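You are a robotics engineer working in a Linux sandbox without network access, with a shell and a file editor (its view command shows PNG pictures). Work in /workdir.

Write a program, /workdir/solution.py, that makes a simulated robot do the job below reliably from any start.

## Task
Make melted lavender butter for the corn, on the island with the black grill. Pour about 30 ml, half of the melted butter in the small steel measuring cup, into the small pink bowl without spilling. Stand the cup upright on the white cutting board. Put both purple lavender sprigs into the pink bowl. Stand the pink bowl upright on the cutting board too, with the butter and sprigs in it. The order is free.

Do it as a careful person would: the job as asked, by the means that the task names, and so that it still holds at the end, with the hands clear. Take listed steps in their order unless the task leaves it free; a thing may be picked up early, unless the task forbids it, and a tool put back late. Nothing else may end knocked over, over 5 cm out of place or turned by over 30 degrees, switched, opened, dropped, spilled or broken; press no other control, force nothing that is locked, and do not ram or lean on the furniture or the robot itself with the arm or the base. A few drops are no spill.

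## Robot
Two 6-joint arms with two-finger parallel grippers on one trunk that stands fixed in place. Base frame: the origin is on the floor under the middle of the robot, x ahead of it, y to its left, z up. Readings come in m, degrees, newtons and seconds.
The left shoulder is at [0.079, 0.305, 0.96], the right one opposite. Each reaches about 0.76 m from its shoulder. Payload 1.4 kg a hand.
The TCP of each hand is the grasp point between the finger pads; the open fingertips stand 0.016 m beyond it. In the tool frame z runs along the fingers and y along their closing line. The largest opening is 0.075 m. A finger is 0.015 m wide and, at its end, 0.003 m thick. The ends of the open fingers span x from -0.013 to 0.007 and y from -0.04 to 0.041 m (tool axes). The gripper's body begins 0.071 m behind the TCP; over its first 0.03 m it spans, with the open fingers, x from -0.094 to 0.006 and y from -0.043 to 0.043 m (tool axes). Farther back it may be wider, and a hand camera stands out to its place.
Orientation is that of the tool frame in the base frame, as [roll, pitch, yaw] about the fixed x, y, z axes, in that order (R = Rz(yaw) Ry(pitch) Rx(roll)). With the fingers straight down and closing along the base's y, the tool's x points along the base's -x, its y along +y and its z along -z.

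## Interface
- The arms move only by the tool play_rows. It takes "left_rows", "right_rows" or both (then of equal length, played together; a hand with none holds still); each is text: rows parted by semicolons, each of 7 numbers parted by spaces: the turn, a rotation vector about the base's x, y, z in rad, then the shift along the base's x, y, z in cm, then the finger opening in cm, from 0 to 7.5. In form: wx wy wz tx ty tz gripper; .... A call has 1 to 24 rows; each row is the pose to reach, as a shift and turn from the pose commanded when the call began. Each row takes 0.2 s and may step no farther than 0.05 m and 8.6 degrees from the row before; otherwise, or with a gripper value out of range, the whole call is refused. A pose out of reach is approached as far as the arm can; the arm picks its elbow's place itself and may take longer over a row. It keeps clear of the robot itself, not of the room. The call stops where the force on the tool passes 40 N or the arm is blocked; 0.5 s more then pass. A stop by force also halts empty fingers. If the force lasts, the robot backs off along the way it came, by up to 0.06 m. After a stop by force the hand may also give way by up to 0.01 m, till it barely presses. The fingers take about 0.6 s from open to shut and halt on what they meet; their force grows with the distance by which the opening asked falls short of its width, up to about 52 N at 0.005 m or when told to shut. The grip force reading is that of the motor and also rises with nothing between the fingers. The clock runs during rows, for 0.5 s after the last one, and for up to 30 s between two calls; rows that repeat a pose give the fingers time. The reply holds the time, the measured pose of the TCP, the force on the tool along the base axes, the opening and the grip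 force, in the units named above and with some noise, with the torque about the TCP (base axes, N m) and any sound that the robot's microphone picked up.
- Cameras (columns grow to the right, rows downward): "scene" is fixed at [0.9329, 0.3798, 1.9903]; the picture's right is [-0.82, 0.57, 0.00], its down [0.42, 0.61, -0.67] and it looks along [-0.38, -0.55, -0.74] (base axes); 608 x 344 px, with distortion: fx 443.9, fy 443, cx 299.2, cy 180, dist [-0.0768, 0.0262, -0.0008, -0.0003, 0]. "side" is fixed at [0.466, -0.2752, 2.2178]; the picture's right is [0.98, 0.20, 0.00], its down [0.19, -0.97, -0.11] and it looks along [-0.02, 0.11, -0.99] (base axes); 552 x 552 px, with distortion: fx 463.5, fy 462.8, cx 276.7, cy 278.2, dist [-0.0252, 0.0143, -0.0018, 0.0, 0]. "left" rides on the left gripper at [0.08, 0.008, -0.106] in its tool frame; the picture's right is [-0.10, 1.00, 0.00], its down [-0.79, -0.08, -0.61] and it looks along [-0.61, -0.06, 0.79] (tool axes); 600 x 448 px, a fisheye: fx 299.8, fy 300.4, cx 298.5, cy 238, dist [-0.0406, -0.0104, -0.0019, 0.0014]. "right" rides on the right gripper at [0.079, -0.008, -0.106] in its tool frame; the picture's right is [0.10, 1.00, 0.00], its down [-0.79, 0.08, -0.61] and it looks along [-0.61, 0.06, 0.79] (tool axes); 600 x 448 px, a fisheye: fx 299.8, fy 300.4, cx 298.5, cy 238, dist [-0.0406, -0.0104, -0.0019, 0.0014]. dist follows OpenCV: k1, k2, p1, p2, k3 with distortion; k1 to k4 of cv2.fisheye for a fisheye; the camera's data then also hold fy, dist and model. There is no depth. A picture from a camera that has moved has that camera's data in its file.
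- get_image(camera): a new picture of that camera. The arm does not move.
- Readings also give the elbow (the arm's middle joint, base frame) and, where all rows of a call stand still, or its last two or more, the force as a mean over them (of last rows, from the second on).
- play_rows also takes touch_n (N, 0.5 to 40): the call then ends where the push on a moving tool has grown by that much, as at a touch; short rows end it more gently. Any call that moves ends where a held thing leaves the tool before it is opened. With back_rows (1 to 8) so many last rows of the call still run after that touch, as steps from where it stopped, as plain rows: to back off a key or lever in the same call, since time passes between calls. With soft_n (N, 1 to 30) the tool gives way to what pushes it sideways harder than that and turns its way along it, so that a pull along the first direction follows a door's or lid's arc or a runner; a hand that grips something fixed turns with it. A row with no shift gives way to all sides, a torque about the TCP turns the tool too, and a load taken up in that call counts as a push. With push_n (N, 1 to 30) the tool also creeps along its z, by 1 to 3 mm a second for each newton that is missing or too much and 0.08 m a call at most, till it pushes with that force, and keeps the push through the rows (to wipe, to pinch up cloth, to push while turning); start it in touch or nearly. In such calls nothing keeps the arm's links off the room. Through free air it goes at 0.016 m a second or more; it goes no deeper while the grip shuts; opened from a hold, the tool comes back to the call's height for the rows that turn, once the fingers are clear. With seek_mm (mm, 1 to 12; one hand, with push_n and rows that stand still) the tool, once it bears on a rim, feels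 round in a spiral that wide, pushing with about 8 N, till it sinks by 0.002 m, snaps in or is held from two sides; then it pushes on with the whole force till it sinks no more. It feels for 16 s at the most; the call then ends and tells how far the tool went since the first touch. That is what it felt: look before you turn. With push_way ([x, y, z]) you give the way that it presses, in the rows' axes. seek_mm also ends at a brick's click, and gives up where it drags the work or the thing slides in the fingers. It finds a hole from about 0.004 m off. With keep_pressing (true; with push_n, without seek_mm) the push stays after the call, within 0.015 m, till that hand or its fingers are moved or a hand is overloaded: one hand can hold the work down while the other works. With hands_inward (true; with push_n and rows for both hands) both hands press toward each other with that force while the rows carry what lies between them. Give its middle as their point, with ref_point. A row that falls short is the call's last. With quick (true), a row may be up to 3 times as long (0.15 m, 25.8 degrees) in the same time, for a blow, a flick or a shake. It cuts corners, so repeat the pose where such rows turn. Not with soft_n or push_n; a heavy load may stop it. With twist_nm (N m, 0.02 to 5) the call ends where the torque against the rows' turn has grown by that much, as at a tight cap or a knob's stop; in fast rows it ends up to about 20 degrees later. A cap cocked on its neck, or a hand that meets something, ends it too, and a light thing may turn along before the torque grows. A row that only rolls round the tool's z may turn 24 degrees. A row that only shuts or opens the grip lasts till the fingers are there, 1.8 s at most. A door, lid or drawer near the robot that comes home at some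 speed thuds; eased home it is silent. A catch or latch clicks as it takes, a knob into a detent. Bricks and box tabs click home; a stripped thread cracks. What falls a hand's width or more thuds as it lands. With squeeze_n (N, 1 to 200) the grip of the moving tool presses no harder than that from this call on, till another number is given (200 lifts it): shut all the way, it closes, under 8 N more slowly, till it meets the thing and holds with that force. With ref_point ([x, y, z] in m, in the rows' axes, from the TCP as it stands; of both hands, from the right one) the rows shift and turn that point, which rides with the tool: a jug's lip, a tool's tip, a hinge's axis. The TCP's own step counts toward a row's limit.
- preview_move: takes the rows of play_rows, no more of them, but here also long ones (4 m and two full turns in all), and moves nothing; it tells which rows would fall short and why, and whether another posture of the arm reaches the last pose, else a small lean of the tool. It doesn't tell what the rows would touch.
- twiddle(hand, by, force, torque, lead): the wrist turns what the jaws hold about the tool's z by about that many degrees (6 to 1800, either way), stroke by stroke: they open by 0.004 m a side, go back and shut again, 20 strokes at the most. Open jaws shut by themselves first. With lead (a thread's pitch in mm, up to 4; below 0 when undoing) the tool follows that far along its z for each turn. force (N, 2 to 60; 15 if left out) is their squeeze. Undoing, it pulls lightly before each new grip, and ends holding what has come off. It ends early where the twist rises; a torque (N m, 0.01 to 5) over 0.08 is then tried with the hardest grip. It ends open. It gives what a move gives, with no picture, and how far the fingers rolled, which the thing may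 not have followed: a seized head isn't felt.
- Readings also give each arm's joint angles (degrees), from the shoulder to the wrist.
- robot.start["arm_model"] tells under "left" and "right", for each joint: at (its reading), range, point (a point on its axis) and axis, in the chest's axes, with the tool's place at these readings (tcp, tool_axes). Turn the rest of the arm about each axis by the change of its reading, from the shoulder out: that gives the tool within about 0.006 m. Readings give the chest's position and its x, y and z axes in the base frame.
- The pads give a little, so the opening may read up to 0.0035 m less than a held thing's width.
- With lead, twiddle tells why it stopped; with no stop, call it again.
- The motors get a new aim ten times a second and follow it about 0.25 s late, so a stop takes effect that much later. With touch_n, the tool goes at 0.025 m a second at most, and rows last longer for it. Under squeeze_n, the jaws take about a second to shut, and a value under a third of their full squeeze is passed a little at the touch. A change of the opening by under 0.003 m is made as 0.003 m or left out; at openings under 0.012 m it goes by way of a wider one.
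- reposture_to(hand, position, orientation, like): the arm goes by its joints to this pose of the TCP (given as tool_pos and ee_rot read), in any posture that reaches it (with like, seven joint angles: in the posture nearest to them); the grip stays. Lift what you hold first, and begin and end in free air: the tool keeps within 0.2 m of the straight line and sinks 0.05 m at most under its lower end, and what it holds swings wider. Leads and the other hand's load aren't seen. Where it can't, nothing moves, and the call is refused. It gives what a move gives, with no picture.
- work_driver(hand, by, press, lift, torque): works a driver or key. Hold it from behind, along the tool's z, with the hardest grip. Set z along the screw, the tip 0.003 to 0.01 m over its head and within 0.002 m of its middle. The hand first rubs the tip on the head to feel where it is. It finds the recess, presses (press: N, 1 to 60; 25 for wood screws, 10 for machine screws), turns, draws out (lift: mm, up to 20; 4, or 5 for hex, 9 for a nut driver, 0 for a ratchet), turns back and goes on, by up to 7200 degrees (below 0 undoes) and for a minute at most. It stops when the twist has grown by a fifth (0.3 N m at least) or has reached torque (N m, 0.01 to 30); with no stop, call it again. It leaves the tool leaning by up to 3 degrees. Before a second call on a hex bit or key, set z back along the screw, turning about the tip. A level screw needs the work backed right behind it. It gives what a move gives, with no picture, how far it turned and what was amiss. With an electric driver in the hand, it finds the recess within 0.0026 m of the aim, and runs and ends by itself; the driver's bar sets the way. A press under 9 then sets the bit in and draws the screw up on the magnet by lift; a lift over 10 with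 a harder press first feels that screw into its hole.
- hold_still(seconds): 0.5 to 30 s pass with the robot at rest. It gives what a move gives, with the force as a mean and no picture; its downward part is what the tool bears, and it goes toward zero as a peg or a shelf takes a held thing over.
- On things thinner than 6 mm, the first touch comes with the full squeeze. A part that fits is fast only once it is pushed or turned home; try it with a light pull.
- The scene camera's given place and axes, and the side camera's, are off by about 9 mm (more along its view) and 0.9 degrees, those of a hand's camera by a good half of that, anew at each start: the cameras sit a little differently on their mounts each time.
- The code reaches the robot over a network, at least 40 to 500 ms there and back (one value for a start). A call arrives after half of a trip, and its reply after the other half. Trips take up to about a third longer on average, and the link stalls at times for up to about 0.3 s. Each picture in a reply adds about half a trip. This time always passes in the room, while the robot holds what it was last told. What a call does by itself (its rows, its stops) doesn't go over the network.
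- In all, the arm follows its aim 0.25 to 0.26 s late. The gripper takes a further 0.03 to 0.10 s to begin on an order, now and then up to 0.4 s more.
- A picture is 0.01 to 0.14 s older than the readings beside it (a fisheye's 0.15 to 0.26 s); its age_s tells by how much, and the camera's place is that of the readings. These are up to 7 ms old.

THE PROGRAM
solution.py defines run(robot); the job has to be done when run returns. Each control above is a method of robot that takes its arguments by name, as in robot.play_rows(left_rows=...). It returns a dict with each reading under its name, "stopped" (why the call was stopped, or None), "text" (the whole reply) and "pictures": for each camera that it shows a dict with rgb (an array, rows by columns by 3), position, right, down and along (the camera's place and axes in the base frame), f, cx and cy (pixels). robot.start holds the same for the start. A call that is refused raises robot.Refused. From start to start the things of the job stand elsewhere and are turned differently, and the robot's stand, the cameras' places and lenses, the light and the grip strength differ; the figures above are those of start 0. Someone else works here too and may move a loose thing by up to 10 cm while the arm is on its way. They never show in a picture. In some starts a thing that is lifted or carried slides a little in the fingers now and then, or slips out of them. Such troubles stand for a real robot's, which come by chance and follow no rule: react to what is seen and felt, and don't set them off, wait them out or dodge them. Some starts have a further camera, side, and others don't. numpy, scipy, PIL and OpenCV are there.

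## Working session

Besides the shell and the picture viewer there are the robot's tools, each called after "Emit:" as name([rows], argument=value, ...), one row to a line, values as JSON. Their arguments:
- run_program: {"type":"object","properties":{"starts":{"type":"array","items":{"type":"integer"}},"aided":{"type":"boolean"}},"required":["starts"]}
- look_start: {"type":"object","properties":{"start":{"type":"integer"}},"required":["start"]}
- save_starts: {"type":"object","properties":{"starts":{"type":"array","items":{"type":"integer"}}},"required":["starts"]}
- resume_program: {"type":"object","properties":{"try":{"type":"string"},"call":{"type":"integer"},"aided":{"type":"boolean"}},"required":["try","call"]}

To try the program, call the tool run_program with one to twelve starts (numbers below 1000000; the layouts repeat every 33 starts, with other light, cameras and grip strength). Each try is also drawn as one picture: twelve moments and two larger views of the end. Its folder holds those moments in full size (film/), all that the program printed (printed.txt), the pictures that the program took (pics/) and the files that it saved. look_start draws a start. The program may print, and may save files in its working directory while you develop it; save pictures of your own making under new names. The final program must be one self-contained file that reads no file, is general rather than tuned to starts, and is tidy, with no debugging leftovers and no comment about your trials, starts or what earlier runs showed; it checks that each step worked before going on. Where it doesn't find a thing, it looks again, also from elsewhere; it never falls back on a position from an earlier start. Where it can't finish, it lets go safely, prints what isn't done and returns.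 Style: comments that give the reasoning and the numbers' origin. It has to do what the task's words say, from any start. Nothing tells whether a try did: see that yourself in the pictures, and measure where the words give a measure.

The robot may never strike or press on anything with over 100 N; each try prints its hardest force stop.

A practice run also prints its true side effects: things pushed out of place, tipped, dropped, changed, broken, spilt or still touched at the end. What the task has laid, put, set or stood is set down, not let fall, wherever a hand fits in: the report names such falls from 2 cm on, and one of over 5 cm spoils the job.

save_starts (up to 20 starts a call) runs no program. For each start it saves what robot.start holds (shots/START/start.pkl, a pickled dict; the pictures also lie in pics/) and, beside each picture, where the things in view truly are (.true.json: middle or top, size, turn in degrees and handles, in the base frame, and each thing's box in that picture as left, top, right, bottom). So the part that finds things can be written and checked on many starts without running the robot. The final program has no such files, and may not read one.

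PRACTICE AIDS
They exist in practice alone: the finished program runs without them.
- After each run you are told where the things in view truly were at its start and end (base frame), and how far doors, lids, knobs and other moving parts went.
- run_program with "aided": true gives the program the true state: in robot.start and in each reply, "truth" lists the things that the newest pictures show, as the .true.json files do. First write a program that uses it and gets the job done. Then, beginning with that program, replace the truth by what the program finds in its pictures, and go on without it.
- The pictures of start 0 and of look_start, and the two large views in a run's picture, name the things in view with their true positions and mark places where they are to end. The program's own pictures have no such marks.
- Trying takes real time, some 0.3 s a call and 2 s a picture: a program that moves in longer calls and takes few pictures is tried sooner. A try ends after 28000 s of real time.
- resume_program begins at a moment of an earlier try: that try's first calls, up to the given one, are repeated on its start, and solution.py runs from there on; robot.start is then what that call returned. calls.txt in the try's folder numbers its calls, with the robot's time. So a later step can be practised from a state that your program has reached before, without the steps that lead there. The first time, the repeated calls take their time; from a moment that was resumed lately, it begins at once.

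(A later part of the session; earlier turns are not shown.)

Emit:
run_program(starts=[512,513,514,515,516,517,518,519,520,521,522,523])

```text
start 512: the program ran to its end; ended at 413 s after 209 calls; force stops 0; side effects: none; picture: runs/135_start512/film.png
truly, at the start (base frame, m): measuring cup middle [0.459, -0.428, 0.946], turned 36.0 degrees; small bowl middle [0.484, -0.242, 0.957], turned 90.0 degrees; cutting board top [0.716, -0.452, 0.924], turned 90.0 degrees; lavender sprig middle [0.319, -0.183, 0.924], turned 43.0 degrees; pink bowl top [0.484, -0.242, 0.927], turned 90.0 degrees; lavender sprig middle [0.34, -0.254, 0.924], turned 180.0 degrees; teaspoon middle [0.325, -0.383, 0.928], turned -83.0 degrees; electric grill cord middle [0.449, 0.484, 0.93]; corn cob middle [0.428, 0.048, 1.077], turned -90.0 degrees; corn cob middle [0.504, 0.076, 1.076], turned 90.0 degrees; grill plate middle [0.542, 0.078, 1.048], turned 90.0 degrees; chicken thigh middle [0.603, 0.168, 1.066]; electric grill middle [0.542, 0.078, 0.98], turned 90.0 degrees; jar cap middle [0.525, -0.659, 1.032], turned 117.0 degrees; lavender jar middle [0.525, -0.659, 0.976], turned 117.0 degrees; tongs middle [0.647, 0.385, 0.935], turned -170.0 degrees
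truly, at the end (base frame, m): measuring cup middle [0.676, -0.272, 0.95], turned -1.0 degrees; small bowl middle [0.655, -0.426, 0.961], turned 65.0 degrees; cutting board top [0.716, -0.452, 0.924], turned 90.0 degrees; lavender sprig middle [0.656, -0.428, 0.964], turned 20.0 degrees; pink bowl top [0.655, -0.426, 0.931], turned 65.0 degrees; lavender sprig middle [0.655, -0.42, 0.964], turned -158.0 degrees; cutting board middle [0.716, -0.452, 0.922], turned 89.0 degrees; electric grill cord middle [0.449, 0.484, 0.93]; corn cob middle [0.428, 0.048, 1.077], turned -90.0 degrees; corn cob middle [0.504, 0.076, 1.076], turned 90.0 degrees; grill plate middle [0.542, 0.078, 1.048], turned 90.0 degrees; chicken thigh middle [0.603, 0.168, 1.066]; jar cap middle [0.525, -0.659, 1.032], turned 117.0 degrees; electric grill middle [0.542, 0.078, 0.98], turned 90.0 degrees; chicken thigh middle [0.652, -0.009, 1.065]; lavender jar middle [0.525, -0.659, 0.976], turned 117.0 degrees

start 513: the program ran to its end; ended at 459 s after 243 calls; force stops 0; side effects: none; picture: runs/135_start513/film.png
truly, at the start (base frame, m): measuring cup middle [0.452, 0.533, 0.946], turned 85.0 degrees; small bowl middle [0.484, 0.708, 0.957], turned 90.0 degrees; cutting board top [0.716, 0.498, 0.924], turned 90.0 degrees; lavender sprig middle [0.341, 0.683, 0.924], turned 161.0 degrees; pink bowl top [0.484, 0.708, 0.927], turned 90.0 degrees; lavender sprig middle [0.347, 0.773, 0.924], turned 130.0 degrees; teaspoon middle [0.325, 0.567, 0.928], turned -83.0 degrees; jar cap middle [0.525, 0.291, 1.032], turned 117.0 degrees; lavender jar middle [0.525, 0.291, 0.976], turned 117.0 degrees; dish towel middle [0.449, 0.196, 0.938], its own corners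 [[0.524, 0.233, 0.934], [0.523, 0.162, 0.927], [0.542, 0.163, 0.939], [0.554, 0.21, 0.926]], 20% lying open
truly, at the end (base frame, m): measuring cup middle [0.743, 0.315, 0.95], turned -5.0 degrees; small bowl middle [0.65, 0.474, 0.961], turned 89.0 degrees; cutting board top [0.716, 0.498, 0.924], turned 90.0 degrees; lavender sprig middle [0.651, 0.471, 0.962], turned -168.0 degrees; pink bowl top [0.65, 0.474, 0.931], turned 89.0 degrees; lavender sprig middle [0.683, 0.481, 0.973], turned 144.0 degrees; jar cap middle [0.525, 0.291, 1.032], turned 117.0 degrees; cutting board middle [0.716, 0.498, 0.922], turned 89.0 degrees; lavender jar middle [0.525, 0.291, 0.976], turned 117.0 degrees; large mug middle [0.626, 0.14, 0.982], turned -54.0 degrees; dish towel middle [0.449, 0.196, 0.938], its own corners [[0.524, 0.233, 0.934], [0.523, 0.162, 0.927], [0.542, 0.163, 0.939], [0.554, 0.21, 0.926]], 20% lying open; teaspoon middle [0.325, 0.567, 0.928], turned -83.0 degrees; rubber spatula middle [1.021, 0.45, 0.924], turned -180.0 degrees
truly, parts that move: left island drawer slides from 0 (shut) to 370 (open) mm: 0 at the start, 0 to 0 on the way, 0 at the end

start 514: the program ran to its end; ended at 387 s after 215 calls; force stops 0; side effects: none; picture: runs/135_start514/film.png
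truly, at the start (base frame, m): measuring cup middle [0.454, -0.366, 0.946], turned 147.0 degrees; small bowl middle [0.486, -0.159, 0.957], turned -89.0 degrees; cutting board top [0.716, -0.402, 0.924], turned 90.0 degrees; lavender sprig middle [0.337, -0.095, 0.924], turned -8.0 degrees; pink bowl top [0.486, -0.159, 0.927], turned -89.0 degrees; lavender sprig middle [0.349, -0.189, 0.924], turned -41.0 degrees; teaspoon middle [0.325, -0.333, 0.928], turned -83.0 degrees; electric grill cord middle [0.449, 0.534, 0.93]; corn cob middle [0.428, 0.098, 1.077], turned -90.0 degrees; jar cap middle [0.525, -0.609, 1.032], turned 117.0 degrees; lavender jar middle [0.525, -0.609, 0.976], turned 117.0 degrees; dish towel middle [0.449, -0.704, 0.938], its own corners [[0.524, -0.667, 0.934], [0.523, -0.738, 0.927], [0.542, -0.737, 0.939], [0.554, -0.69, 0.926]], 20% lying open; corn cob middle [0.504, 0.126, 1.076], turned 90.0 degrees; chicken thigh middle [0.603, 0.218, 1.066]; grill plate middle [0.542, 0.128, 1.048], turned 90.0 degrees; electric grill plug middle [0.4, 0.733, 1.015], turned 0.0 degrees
truly, at the end (base frame, m): measuring cup middle [0.631, -0.454, 0.95], turned 170.0 degrees; small bowl middle [0.657, -0.279, 0.961], turned -131.0 degrees; cutting board top [0.716, -0.402, 0.924], turned 90.0 degrees; lavender sprig middle [0.672, -0.29, 0.963], turned -65.0 degrees; pink bowl top [0.657, -0.279, 0.931], turned -131.0 degrees; lavender sprig middle [0.648, -0.274, 0.962], turned -58.0 degrees; cutting board middle [0.716, -0.402, 0.922], turned 89.0 degrees; electric grill cord middle [0.449, 0.534, 0.93]; corn cob middle [0.428, 0.098, 1.077], turned -90.0 degrees; jar cap middle [0.525, -0.609, 1.032], turned 117.0 degrees; teaspoon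 middle [0.325, -0.333, 0.928], turned -83.0 degrees; chicken drumstick middle [0.579, 0.046, 1.066]; chicken thigh middle [0.652, 0.041, 1.065]; corn cob middle [0.504, 0.126, 1.076], turned 90.0 degrees; lavender jar middle [0.525, -0.609, 0.976], turned 117.0 degrees; chicken thigh middle [0.603, 0.218, 1.066]

start 515: the program ran to its end; ended at 445 s after 234 calls; force stops 1, the hardest at 40 N; side effects: none; picture: runs/135_start515/film.png
truly, at the start (base frame, m): measuring cup middle [0.433, 0.499, 0.946], turned -79.0 degrees; small bowl middle [0.484, 0.708, 0.957], turned 90.0 degrees; cutting board top [0.716, 0.498, 0.924], turned 90.0 degrees; lavender sprig middle [0.356, 0.817, 0.924], turned -171.0 degrees; pink bowl top [0.484, 0.708, 0.927], turned 90.0 degrees; lavender sprig middle [0.342, 0.731, 0.924], turned -20.0 degrees; teaspoon middle [0.325, 0.567, 0.928], turned -83.0 degrees; jar cap middle [0.525, 0.291, 1.032], turned 117.0 degrees; lavender jar middle [0.525, 0.291, 0.976], turned 117.0 degrees; dish towel middle [0.449, 0.196, 0.938], its own corners [[0.524, 0.233, 0.934], [0.523, 0.162, 0.927], [0.542, 0.163, 0.939], [0.554, 0.21, 0.926]], 20% lying open
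truly, at the end (base frame, m): measuring cup middle [0.64, 0.368, 0.95], turned -168.0 degrees; small bowl middle [0.674, 0.502, 0.961], turned 59.0 degrees; cutting board top [0.716, 0.498, 0.924], turned 90.0 degrees; lavender sprig middle [0.684, 0.5, 0.97], turned -154.0 degrees; pink bowl top [0.674, 0.502, 0.931], turned 59.0 degrees; lavender sprig middle [0.677, 0.486, 0.965], turned 92.0 degrees; jar cap middle [0.525, 0.291, 1.032], turned 117.0 degrees; cutting board middle [0.716, 0.498, 0.922], turned 89.0 degrees; lavender jar middle [0.525, 0.291, 0.976], turned 117.0 degrees; large mug middle [0.626, 0.14, 0.982], turned -54.0 degrees; dish towel middle [0.449, 0.196, 0.938], its own corners [[0.524, 0.233, 0.934], [0.523, 0.162, 0.927], [0.542, 0.163, 0.939], [0.554, 0.21, 0.926]], 20% lying open; teaspoon middle [0.325, 0.567, 0.928], turned -83.0 degrees; rubber spatula middle [1.021, 0.45, 0.924], turned -180.0 degrees; left island drawer middle [0.936, 0.39, 0.776], slid to 0.0 (shut 0.0, open 0.37)
truly, parts that move: left island drawer slides from 0 (shut) to 370 (open) mm: 0 at the start, 0 to 0 on the way, 0 at the end
Could not put the sprigs into the bowl yet: the arm was stopped: stopped in row 1 (left hand): the force on the tool passed its limit at 40 N (the readings are from after the stop); the commanded pose is now the measured one.

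start 516: the program ran to its end; ended at 399 s after 224 calls; force stops 0; side effects: none; picture: runs/135_start516/film.png
truly, at the start (base frame, m): measuring cup middle [0.464, -0.463, 0.946], turned -163.0 degrees; small bowl middle [0.487, -0.149, 0.957], turned -177.0 degrees; cutting board top [0.716, -0.402, 0.924], turned 90.0 degrees; lavender sprig middle [0.331, -0.136, 0.924], turned -20.0 degrees; pink bowl top [0.487, -0.149, 0.927], turned -177.0 degrees; lavender sprig middle [0.394, -0.206, 0.924], turned 94.0 degrees; teaspoon middle [0.325, -0.333, 0.928], turned -83.0 degrees; electric grill cord middle [0.449, 0.534, 0.93]; corn cob middle [0.428, 0.098, 1.077], turned -90.0 degrees; jar cap middle [0.525, -0.609, 1.032], turned 117.0 degrees; lavender jar middle [0.525, -0.609, 0.976], turned 117.0 degrees; corn cob middle [0.504, 0.126, 1.076], turned 90.0 degrees; dish towel middle [0.449, -0.704, 0.938], its own corners [[0.524, -0.667, 0.934], [0.523, -0.738, 0.927], [0.542, -0.737, 0.939], [0.554, -0.69, 0.926]], 20% lying open; chicken thigh middle [0.603, 0.218, 1.066]; grill plate middle [0.542, 0.128, 1.048], turned 90.0 degrees; electric grill middle [0.542, 0.128, 0.98], turned 90.0 degrees
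truly, at the end (base frame, m): measuring cup middle [0.637, -0.476, 0.95], turned -167.0 degrees; small bowl middle [0.661, -0.283, 0.961], turned 105.0 degrees; cutting board top [0.716, -0.402, 0.924], turned 90.0 degrees; lavender sprig middle [0.66, -0.283, 0.963], turned -77.0 degrees; pink bowl top [0.661, -0.283, 0.931], turned 105.0 degrees; lavender sprig middle [0.663, -0.296, 0.974], turned 56.0 degrees; cutting board middle [0.716, -0.402, 0.922], turned 89.0 degrees; chicken drumstick middle [0.579, 0.046, 1.066]; chicken thigh middle [0.652, 0.041, 1.065]; jar cap middle [0.525, -0.609, 1.032], turned 117.0 degrees; teaspoon middle [0.325, -0.333, 0.928], turned -83.0 degrees; electric grill plug middle [0.4, 0.733, 1.015], turned 0.0 degrees; lavender jar middle [0.525, -0.609, 0.976], turned 117.0 degrees; electric grill cord middle [0.449, 0.534, 0.93]; corn cob middle [0.504, 0.126, 1.076], turned 90.0 degrees; grill plate middle [0.542, 0.128, 1.048], turned 90.0 degrees

start 517: the program ran to its end; ended at 395 s after 234 calls; force stops 0; side effects: none; picture: runs/135_start517/film.png
truly, at the start (base frame, m): measuring cup middle [0.461, -0.446, 0.946], turned 134.0 degrees; small bowl middle [0.484, -0.242, 0.957], turned 90.0 degrees; cutting board top [0.716, -0.452, 0.924], turned 90.0 degrees; lavender sprig middle [0.345, -0.171, 0.924], turned -163.0 degrees; pink bowl top [0.484, -0.242, 0.927], turned 90.0 degrees; lavender sprig middle [0.344, -0.257, 0.924], turned -153.0 degrees; teaspoon middle [0.325, -0.383, 0.928], turned -83.0 degrees; electric grill cord middle [0.449, 0.484, 0.93]; corn cob middle [0.428, 0.048, 1.077], turned -90.0 degrees; corn cob middle [0.504, 0.076, 1.076], turned 90.0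 degrees; grill plate middle [0.542, 0.078, 1.048], turned 90.0 degrees; chicken thigh middle [0.603, 0.168, 1.066]; electric grill middle [0.542, 0.078, 0.98], turned 90.0 degrees; jar cap middle [0.525, -0.659, 1.032], turned 117.0 degrees; lavender jar middle [0.525, -0.659, 0.976], turned 117.0 degrees; dish towel middle [0.449, -0.754, 0.938], its own corners [[0.524, -0.717, 0.934], [0.523, -0.788, 0.927], [0.542, -0.787, 0.939], [0.554, -0.74, 0.926]], 20% lying open
truly, at the end (base frame, m): measuring cup middle [0.64, -0.33, 0.95], turned 180.0 degrees; small bowl middle [0.667, -0.473, 0.961], turned 15.0 degrees; cutting board top [0.716, -0.452, 0.924], turned 90.0 degrees; lavender sprig middle [0.668, -0.474, 0.963], turned 116.0 degrees; pink bowl top [0.667, -0.473, 0.931], turned 15.0 degrees; lavender sprig middle [0.67, -0.487, 0.966], turned 150.0 degrees; cutting board middle [0.716, -0.452, 0.922], turned 89.0 degrees; electric grill cord middle [0.449, 0.484, 0.93]; corn cob middle [0.428, 0.048, 1.077], turned -90.0 degrees; jar cap middle [0.525, -0.659, 1.032], turned 117.0 degrees; lavender jar middle [0.525, -0.659, 0.976], turned 117.0 degrees; corn cob middle [0.504, 0.076, 1.076], turned 90.0 degrees; teaspoon middle [0.325, -0.383, 0.928], turned -83.0 degrees; grill plate middle [0.542, 0.078, 1.048], turned 90.0 degrees; chicken thigh middle [0.603, 0.168, 1.066]; electric grill middle [0.542, 0.078, 0.98], turned 90.0 degrees

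start 518: the program ran to its end; ended at 435 s after 214 calls; force stops 0; side effects: none; picture: runs/135_start518/film.png
truly, at the start (base frame, m): measuring cup middle [0.437, -0.209, 0.946], turned -71.0 degrees; small bowl middle [0.484, 0.008, 0.957], turned 90.0 degrees; cutting board top [0.716, -0.202, 0.924], turned 90.0 degrees; lavender sprig middle [0.387, 0.104, 0.924], turned -178.0 degrees; pink bowl top [0.484, 0.008, 0.927], turned 90.0 degrees; lavender sprig middle [0.334, 0.023, 0.924], turned -170.0 degrees; dish towel middle [0.449, -0.504, 0.938], its own corners [[0.524, -0.467, 0.934], [0.523, -0.538, 0.927], [0.542, -0.537, 0.939], [0.554, -0.49, 0.926]], 20% lying open; corn cob middle [0.428, 0.298, 1.077], turned -90.0 degrees; jar cap middle [0.525, -0.409, 1.032], turned 117.0 degrees; lavender jar middle [0.525, -0.409, 0.976], turned 117.0 degrees; corn cob middle [0.504, 0.326, 1.076], turned 90.0 degrees; grill plate middle [0.542, 0.328, 1.048], turned 90.0 degrees; electric grill middle [0.542, 0.328, 0.98], turned 90.0 degrees; electric grill cord middle [0.449, 0.734, 0.93]; chicken thigh middle [0.603, 0.418, 1.066]; teaspoon middle [0.325, -0.133, 0.928], turned -83.0 degrees
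truly, at the end (base frame, m): measuring cup middle [0.663, -0.368, 0.95], turned -83.0 degrees; small bowl middle [0.66, -0.198, 0.961], turned 93.0 degrees; cutting board top [0.716, -0.202, 0.924], turned 90.0 degrees; lavender sprig middle [0.673, -0.195, 0.972], turned -107.0 degrees; pink bowl top [0.66, -0.198, 0.931], turned 93.0 degrees; lavender sprig middle [0.661, -0.196, 0.965], turned -177.0 degrees; cutting board middle [0.716, -0.202, 0.922], turned 89.0 degrees; jar cap middle [0.525, -0.409, 1.032], turned 117.0 degrees; lavender jar middle [0.525, -0.409, 0.976], turned 117.0 degrees; teaspoon middle [0.325, -0.133, 0.928], turned -83.0 degrees; large mug middle [0.626, -0.56, 0.982], turned -54.0 degrees; dish towel middle [0.449, -0.504, 0.938], its own corners [[0.524, -0.467, 0.934], [0.523, -0.538, 0.927], [0.542, -0.537, 0.939], [0.554, -0.49, 0.926]], 20% lying open; corn cob middle [0.428, 0.298, 1.077], turned -90.0 degrees; chicken drumstick middle [0.579, 0.246, 1.066]; chicken thigh middle [0.652, 0.241, 1.065]

start 519: the program ran to its end; ended at 395 s after 202 calls; force stops 0; side effects: none; picture: runs/135_start519/film.png
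truly, at the start (base frame, m): measuring cup middle [0.504, -0.39, 0.946], turned -75.0 degrees; small bowl middle [0.484, -0.192, 0.957], turned 90.0 degrees; cutting board top [0.716, -0.402, 0.924], turned 90.0 degrees; lavender sprig middle [0.339, -0.113, 0.924], turned 4.0 degrees; pink bowl top [0.484, -0.192, 0.927], turned 90.0 degrees; lavender sprig middle [0.336, -0.157, 0.924], turned 3.0 degrees; teaspoon middle [0.325, -0.333, 0.928], turned -83.0 degrees; electric grill cord middle [0.449, 0.534, 0.93]; corn cob middle [0.428, 0.098, 1.077], turned -90.0 degrees; jar cap middle [0.525, -0.609, 1.032], turned 117.0 degrees; lavender jar middle [0.525, -0.609, 0.976], turned 117.0 degrees; dish towel middle [0.449, -0.704, 0.938], its own corners [[0.524, -0.667, 0.934], [0.523, -0.738, 0.927], [0.542, -0.737, 0.939], [0.554, -0.69, 0.926]], 20% lying open; corn cob middle [0.504, 0.126, 1.076], turned 90.0 degrees; chicken thigh middle [0.603, 0.218, 1.066]; grill plate middle [0.542, 0.128, 1.048], turned 90.0 degrees; electric grill plug middle [0.4, 0.733, 1.015], turned 0.0 degrees
truly, at the end (base frame, m): measuring cup middle [0.684, -0.532, 0.95], turned -60.0 degrees; small bowl middle [0.671, -0.278, 0.961], turned 29.0 degrees; cutting board top [0.716, -0.402, 0.924], turned 90.0 degrees; lavender sprig middle [0.661, -0.262, 0.968], turned -27.0 degrees; pink bowl top [0.671, -0.278, 0.931], turned 29.0 degrees; lavender sprig middle [0.663, -0.281, 0.965], turned -60.0 degrees; electric grill cord middle [0.449, 0.534, 0.93]; cutting board middle [0.716, -0.402, 0.922], turned 89.0 degrees; corn cob middle [0.428, 0.098, 1.077], turned -90.0 degrees; chicken thigh middle [0.652, 0.041, 1.065]; chicken drumstick middle [0.579, 0.046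, 1.066]; corn cob middle [0.504, 0.126, 1.076], turned 90.0 degrees; chicken thigh middle [0.603, 0.218, 1.066]; grill plate middle [0.542, 0.128, 1.048], turned 90.0 degrees; electric grill plug middle [0.4, 0.733, 1.015], turned 0.0 degrees; electric grill middle [0.542, 0.128, 0.98], turned 90.0 degrees

start 520: the program ran to its end; ended at 381 s after 214 calls; force stops 0; side effects: none; picture: runs/135_start520/film.png
truly, at the start (base frame, m): measuring cup middle [0.434, -0.393, 0.946], turned 92.0 degrees; small bowl middle [0.484, -0.192, 0.957], turned 90.0 degrees; cutting board top [0.716, -0.402, 0.924], turned 90.0 degrees; lavender sprig middle [0.329, -0.102, 0.924], turned 11.0 degrees; pink bowl top [0.484, -0.192, 0.927], turned 90.0 degrees; lavender sprig middle [0.334, -0.195, 0.924], turned 9.0 degrees; teaspoon middle [0.325, -0.333, 0.928], turned -83.0 degrees; electric grill cord middle [0.449, 0.534, 0.93]; corn cob middle [0.428, 0.098, 1.077], turned -90.0 degrees; jar cap middle [0.525, -0.609, 1.032], turned 117.0 degrees; lavender jar middle [0.525, -0.609, 0.976], turned 117.0 degrees; corn cob middle [0.504, 0.126, 1.076], turned 90.0 degrees; dish towel middle [0.449, -0.704, 0.938], its own corners [[0.524, -0.667, 0.934], [0.523, -0.738, 0.927], [0.542, -0.737, 0.939], [0.554, -0.69, 0.926]], 20% lying open; chicken thigh middle [0.603, 0.218, 1.066]; grill plate middle [0.542, 0.128, 1.048], turned 90.0 degrees; electric grill plug middle [0.4, 0.733, 1.015], turned 0.0 degrees
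truly, at the end (base frame, m): measuring cup middle [0.623, -0.263, 0.95], turned -164.0 degrees; small bowl middle [0.657, -0.401, 0.961], turned 39.0 degrees; cutting board top [0.716, -0.402, 0.924], turned 90.0 degrees; lavender sprig middle [0.656, -0.403, 0.963], turned -41.0 degrees; pink bowl top [0.657, -0.401, 0.931], turned 39.0 degrees; lavender sprig middle [0.646, -0.388, 0.966], turned -98.0 degrees; cutting board middle [0.716, -0.402, 0.922], turned 89.0 degrees; electric grill cord middle [0.449, 0.534, 0.93]; corn cob middle [0.428, 0.098, 1.077], turned -90.0 degrees; jar cap middle [0.525, -0.609, 1.032], turned 117.0 degrees; teaspoon middle [0.325, -0.333, 0.928], turned -83.0 degrees; corn cob middle [0.504, 0.126, 1.076], turned 90.0 degrees; chicken drumstick middle [0.579, 0.046, 1.066]; chicken thigh middle [0.652, 0.041, 1.065]; chicken thigh middle [0.603, 0.218, 1.066]; lavender jar middle [0.525, -0.609, 0.976], turned 117.0 degrees

start 521: the program ran to its end; ended at 437 s after 222 calls; force stops 0; side effects: none; picture: runs/135_start521/film.png
truly, at the start (base frame, m): measuring cup middle [0.492, -0.152, 0.946], turned -57.0 degrees; small bowl middle [0.534, 0.058, 0.957], turned 90.0 degrees; cutting board top [0.766, -0.152, 0.924], turned 90.0 degrees; lavender sprig middle [0.453, 0.165, 0.924], turned 179.0 degrees; pink bowl top [0.534, 0.058, 0.927], turned 90.0 degrees; lavender sprig middle [0.39, 0.076, 0.924], turned -7.0 degrees; corn cob middle [0.478, 0.348, 1.077], turned -90.0 degrees; corn cob middle [0.554, 0.376, 1.076], turned 90.0 degrees; dish towel middle [0.499, -0.454, 0.938], its own corners [[0.574, -0.417, 0.934], [0.573, -0.488, 0.927], [0.592, -0.487, 0.939], [0.604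, -0.44, 0.926]], 20% lying open; grill plate middle [0.592, 0.378, 1.048], turned 90.0 degrees; electric grill middle [0.592, 0.378, 0.98], turned 90.0 degrees; chicken drumstick middle [0.629, 0.296, 1.066]; jar cap middle [0.575, -0.359, 1.032], turned 117.0 degrees; lavender jar middle [0.575, -0.359, 0.976], turned 117.0 degrees; teaspoon middle [0.375, -0.083, 0.928], turned -83.0 degrees; chicken thigh middle [0.653, 0.468, 1.066]
truly, at the end (base frame, m): measuring cup middle [0.73, -0.166, 0.95], turned -25.0 degrees; small bowl middle [0.706, -0.304, 0.961], turned 64.0 degrees; cutting board top [0.766, -0.152, 0.924], turned 90.0 degrees; lavender sprig middle [0.702, -0.287, 0.968], turned -128.0 degrees; pink bowl top [0.706, -0.304, 0.931], turned 64.0 degrees; lavender sprig middle [0.716, -0.303, 0.965], turned -24.0 degrees; jar cap middle [0.575, -0.359, 1.032], turned 117.0 degrees; lavender jar middle [0.575, -0.359, 0.976], turned 117.0 degrees; large mug middle [0.676, -0.51, 0.982], turned -54.0 degrees; dish towel middle [0.499, -0.454, 0.938], its own corners [[0.574, -0.417, 0.934], [0.573, -0.488, 0.927], [0.592, -0.487, 0.939], [0.604, -0.44, 0.926]], 20% lying open; cutting board middle [0.766, -0.152, 0.922], turned 89.0 degrees; corn cob middle [0.478, 0.348, 1.077], turned -90.0 degrees

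start 522: the program ran to its end; ended at 483 s after 231 calls; force stops 0; side effects: none; picture: runs/135_start522/film.png
truly, at the start (base frame, m): measuring cup middle [0.521, -0.139, 0.946], turned -32.0 degrees; small bowl middle [0.534, 0.058, 0.957], turned 90.0 degrees; cutting board top [0.766, -0.152, 0.924], turned 90.0 degrees; lavender sprig middle [0.443, 0.171, 0.924], turned 0.0 degrees; pink bowl top [0.534, 0.058, 0.927], turned 90.0 degrees; lavender sprig middle [0.397, 0.088, 0.924], turned 40.0 degrees; corn cob middle [0.478, 0.348, 1.077], turned -90.0 degrees; corn cob middle [0.554, 0.376, 1.076], turned 90.0 degrees; dish towel middle [0.499, -0.454, 0.938], its own corners [[0.574, -0.417, 0.934], [0.573, -0.488, 0.927], [0.592, -0.487, 0.939], [0.604, -0.44, 0.926]], 20% lying open; grill plate middle [0.592, 0.378, 1.048], turned 90.0 degrees; electric grill middle [0.592, 0.378, 0.98], turned 90.0 degrees; chicken drumstick middle [0.629, 0.296, 1.066]; jar cap middle [0.575, -0.359, 1.032], turned 117.0 degrees; lavender jar middle [0.575, -0.359, 0.976], turned 117.0 degrees; teaspoon middle [0.375, -0.083, 0.928], turned -83.0 degrees; chicken thigh middle [0.653, 0.468, 1.066]
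truly, at the end (base frame, m): measuring cup middle [0.731, -0.3, 0.95], turned -2.0 degrees; small bowl middle [0.696, -0.145, 0.961], turned 73.0 degrees; cutting board top [0.766, -0.152, 0.924], turned 90.0 degrees; lavender sprig middle [0.687, -0.154, 0.966], turned 0.0 degrees; pink bowl top [0.696, -0.145, 0.931], turned 73.0 degrees; lavender sprig middle [0.695, -0.144, 0.963], turned 23.0 degrees; cutting board middle [0.766, -0.152, 0.922], turned 89.0 degrees; jar cap middle [0.575, -0.359, 1.032], turned 117.0 degrees; lavender jar middle [0.575, -0.359, 0.976], turned 117.0 degrees; teaspoon middle [0.375, -0.083, 0.928], turned -83.0 degrees; chicken drumstick middle [0.629, 0.296, 1.066]; chicken thigh middle [0.702, 0.291, 1.065]; dish towel middle [0.499, -0.454, 0.938], its own corners [[0.574, -0.417, 0.934], [0.573, -0.488, 0.927], [0.592, -0.487, 0.939], [0.604, -0.44, 0.926]], 20% lying open; large mug middle [0.676, -0.51, 0.982], turned -54.0 degrees

start 523: the program ran to its end; ended at 419 s after 208 calls; force stops 0; side effects: none; picture: runs/135_start523/film.png
truly, at the start (base frame, m): measuring cup middle [0.442, -0.53, 0.946], turned -99.0 degrees; small bowl middle [0.484, -0.242, 0.957], turned 90.0 degrees; cutting board top [0.716, -0.452, 0.924], turned 90.0 degrees; lavender sprig middle [0.326, -0.182, 0.924], turned -172.0 degrees; pink bowl top [0.484, -0.242, 0.927], turned 90.0 degrees; lavender sprig middle [0.363, -0.21, 0.924], turned -180.0 degrees; teaspoon middle [0.325, -0.383, 0.928], turned -83.0 degrees; electric grill cord middle [0.449, 0.484, 0.93]; corn cob middle [0.428, 0.048, 1.077], turned -90.0 degrees; corn cob middle [0.504, 0.076, 1.076], turned 90.0 degrees; grill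 plate middle [0.542, 0.078, 1.048], turned 90.0 degrees; chicken thigh middle [0.603, 0.168, 1.066]; electric grill middle [0.542, 0.078, 0.98], turned 90.0 degrees; jar cap middle [0.525, -0.659, 1.032], turned 117.0 degrees; lavender jar middle [0.525, -0.659, 0.976], turned 117.0 degrees; tongs middle [0.647, 0.385, 0.935], turned -170.0 degrees
truly, at the end (base frame, m): measuring cup middle [0.69, -0.281, 0.95], turned -16.0 degrees; small bowl middle [0.669, -0.42, 0.961], turned 12.0 degrees; cutting board top [0.716, -0.452, 0.924], turned 90.0 degrees; lavender sprig middle [0.67, -0.421, 0.964], turned 143.0 degrees; pink bowl top [0.669, -0.42, 0.931], turned 12.0 degrees; lavender sprig middle [0.677, -0.431, 0.971], turned 72.0 degrees; cutting board middle [0.716, -0.452, 0.922], turned 89.0 degrees; electric grill cord middle [0.449, 0.484, 0.93]; corn cob middle [0.428, 0.048, 1.077], turned -90.0 degrees; corn cob middle [0.504, 0.076, 1.076], turned 90.0 degrees; grill plate middle [0.542, 0.078, 1.048], turned 90.0 degrees; chicken thigh middle [0.603, 0.168, 1.066]; jar cap middle [0.525, -0.659, 1.032], turned 117.0 degrees; lavender jar middle [0.525, -0.659, 0.976], turned 117.0 degrees; electric grill middle [0.542, 0.078, 0.98], turned 90.0 degrees; chicken thigh middle [0.652, -0.009, 1.065]
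```

```bash
cd /workdir; cp dev/final_v12.py solution.py; for f in runs/135_*/log.txt; do echo -n "$(echo $f | grep -o 'start[0-9]*'): "; awk '/\] bear/{printf "[fz %s ", $NF} /\] width/{printf "%d", $NF*1e4+.5} /\] force/{printf "/%d ", $NF+.5} /\] eased/{printf "e%d/%d ", $(NF-1)*1e4+.5, $NF+.5} /\] tight/{printf "t%d ", $NF*1e4+.5} /\] release/{printf "r%d; ", $NF*1e4+.5} /TROUBLE/{printf "TROUBLE; "}' $f; echo; done; grep -B7 -A2 TROUBLE runs/135_start515/log.txt | cut -c1-190; grep -h "\] poured" runs/135_*/log.txt | awk '{printf "%.1f ", $(NF-1)}'
```

```text
start512: /0 [fz 10.6] 42/7 e45/8 t45 r45; [fz 9.5] 58/9 e58/9 t58 r58; /0 
start513: /0 [fz 7.4] 62/8 e62/7 t62 r62; [fz 7.8] 52/9 e52/9 t52 r52; /0 
start514: /0 [fz 8.1] 62/8 e62/9 t62 r62; [fz 10.3] 62/7 e62/7 t62 r62; /0 
start515: /0 [fz 5.8] TROUBLE; [fz 6.7] 60/7 e60/7 t60 r60; [fz 5.6] 72/9 e72/10 t72 r72; /0 
start516: /0 [fz 8.6] 61/9 e61/9 t61 r61; [fz 8.4] 57/9 e57/8 t57 r57; /0 
start517: /0 [fz 9.5] 60/9 e60/11 t60 r60; [fz 10.0] 53/9 e54/9 t54 r54; /0 
start518: /0 [fz 7.8] 59/7 e59/7 t59 r63; [fz 6.1] 59/21 e59/21 t59 r59; /0 
start519: /0 [fz 9.6] 57/6 e57/7 t57 r57; [fz 9.7] 62/8 e62/8 t62 r62; /0 
start520: /0 [fz 11.5] 62/8 e62/9 t62 r62; [fz 9.0] 46/8 e46/8 t46 r46; /0 
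start521: /0 [fz 7.7] 52/8 e52/8 t52 r52; [fz 5.6] 61/9 e61/9 t61 r61; /0 
start522: /0 [fz 5.7] 55/6 e56/7 t56 r56; [fz 6.8] 61/8 e61/9 t61 r61; /0 
start523: /0 [fz 9.4] 65/7 e62/7 t62 r62; [fz 9.7] 59/9 e59/10 t59 r59; /0 
[224s cpu 56 v24] poured 29.2859 46.8893
[224s cpu 56 v24] STEP move_sprig
[230s cpu 58 v25] hover sprig [-0.0024 -0.0025  0.    ] 0.0 0.0189 along skew pitch lean [ 5.  0. 40. -8.] None
[234s cpu 59 v26] low look sprig True [ 0.0063 -0.0005  0.    ] 0.0
[244s cpu 59 v26] pressed [0.0006 0.0007 0.0059]
[247s cpu 59 v26] rest 0.9411 [2.1, 5.8, 4.1]
[248s cpu 59 v26] bear 0.9412 [1.2, 5.5, 5.8]
[249s cpu 59 v26] TROUBLE the arm was stopped: stopped in row 1 (left hand): the force on the tool passed its limit at 40 N (the readings are from after the stop); the commanded pose is now 
[255s cpu 59 v26] miss [-0.0024  0.0049 -0.0128] 1.8648 []
[261s cpu 61 v28] STEP move_sprig
29.3 29.1 29.1 29.3 29.1 29.4 29.0 29.0 28.5 29.2 29.2 28.7 
```

```bash
cd /workdir; cp -r src dev/src_bear; cp dev/src_v12/*.py src/; python3 dev/build.py final; cmp solution.py dev/final_v12.py && echo "identical to v12"
```

```text
identical to v12
```

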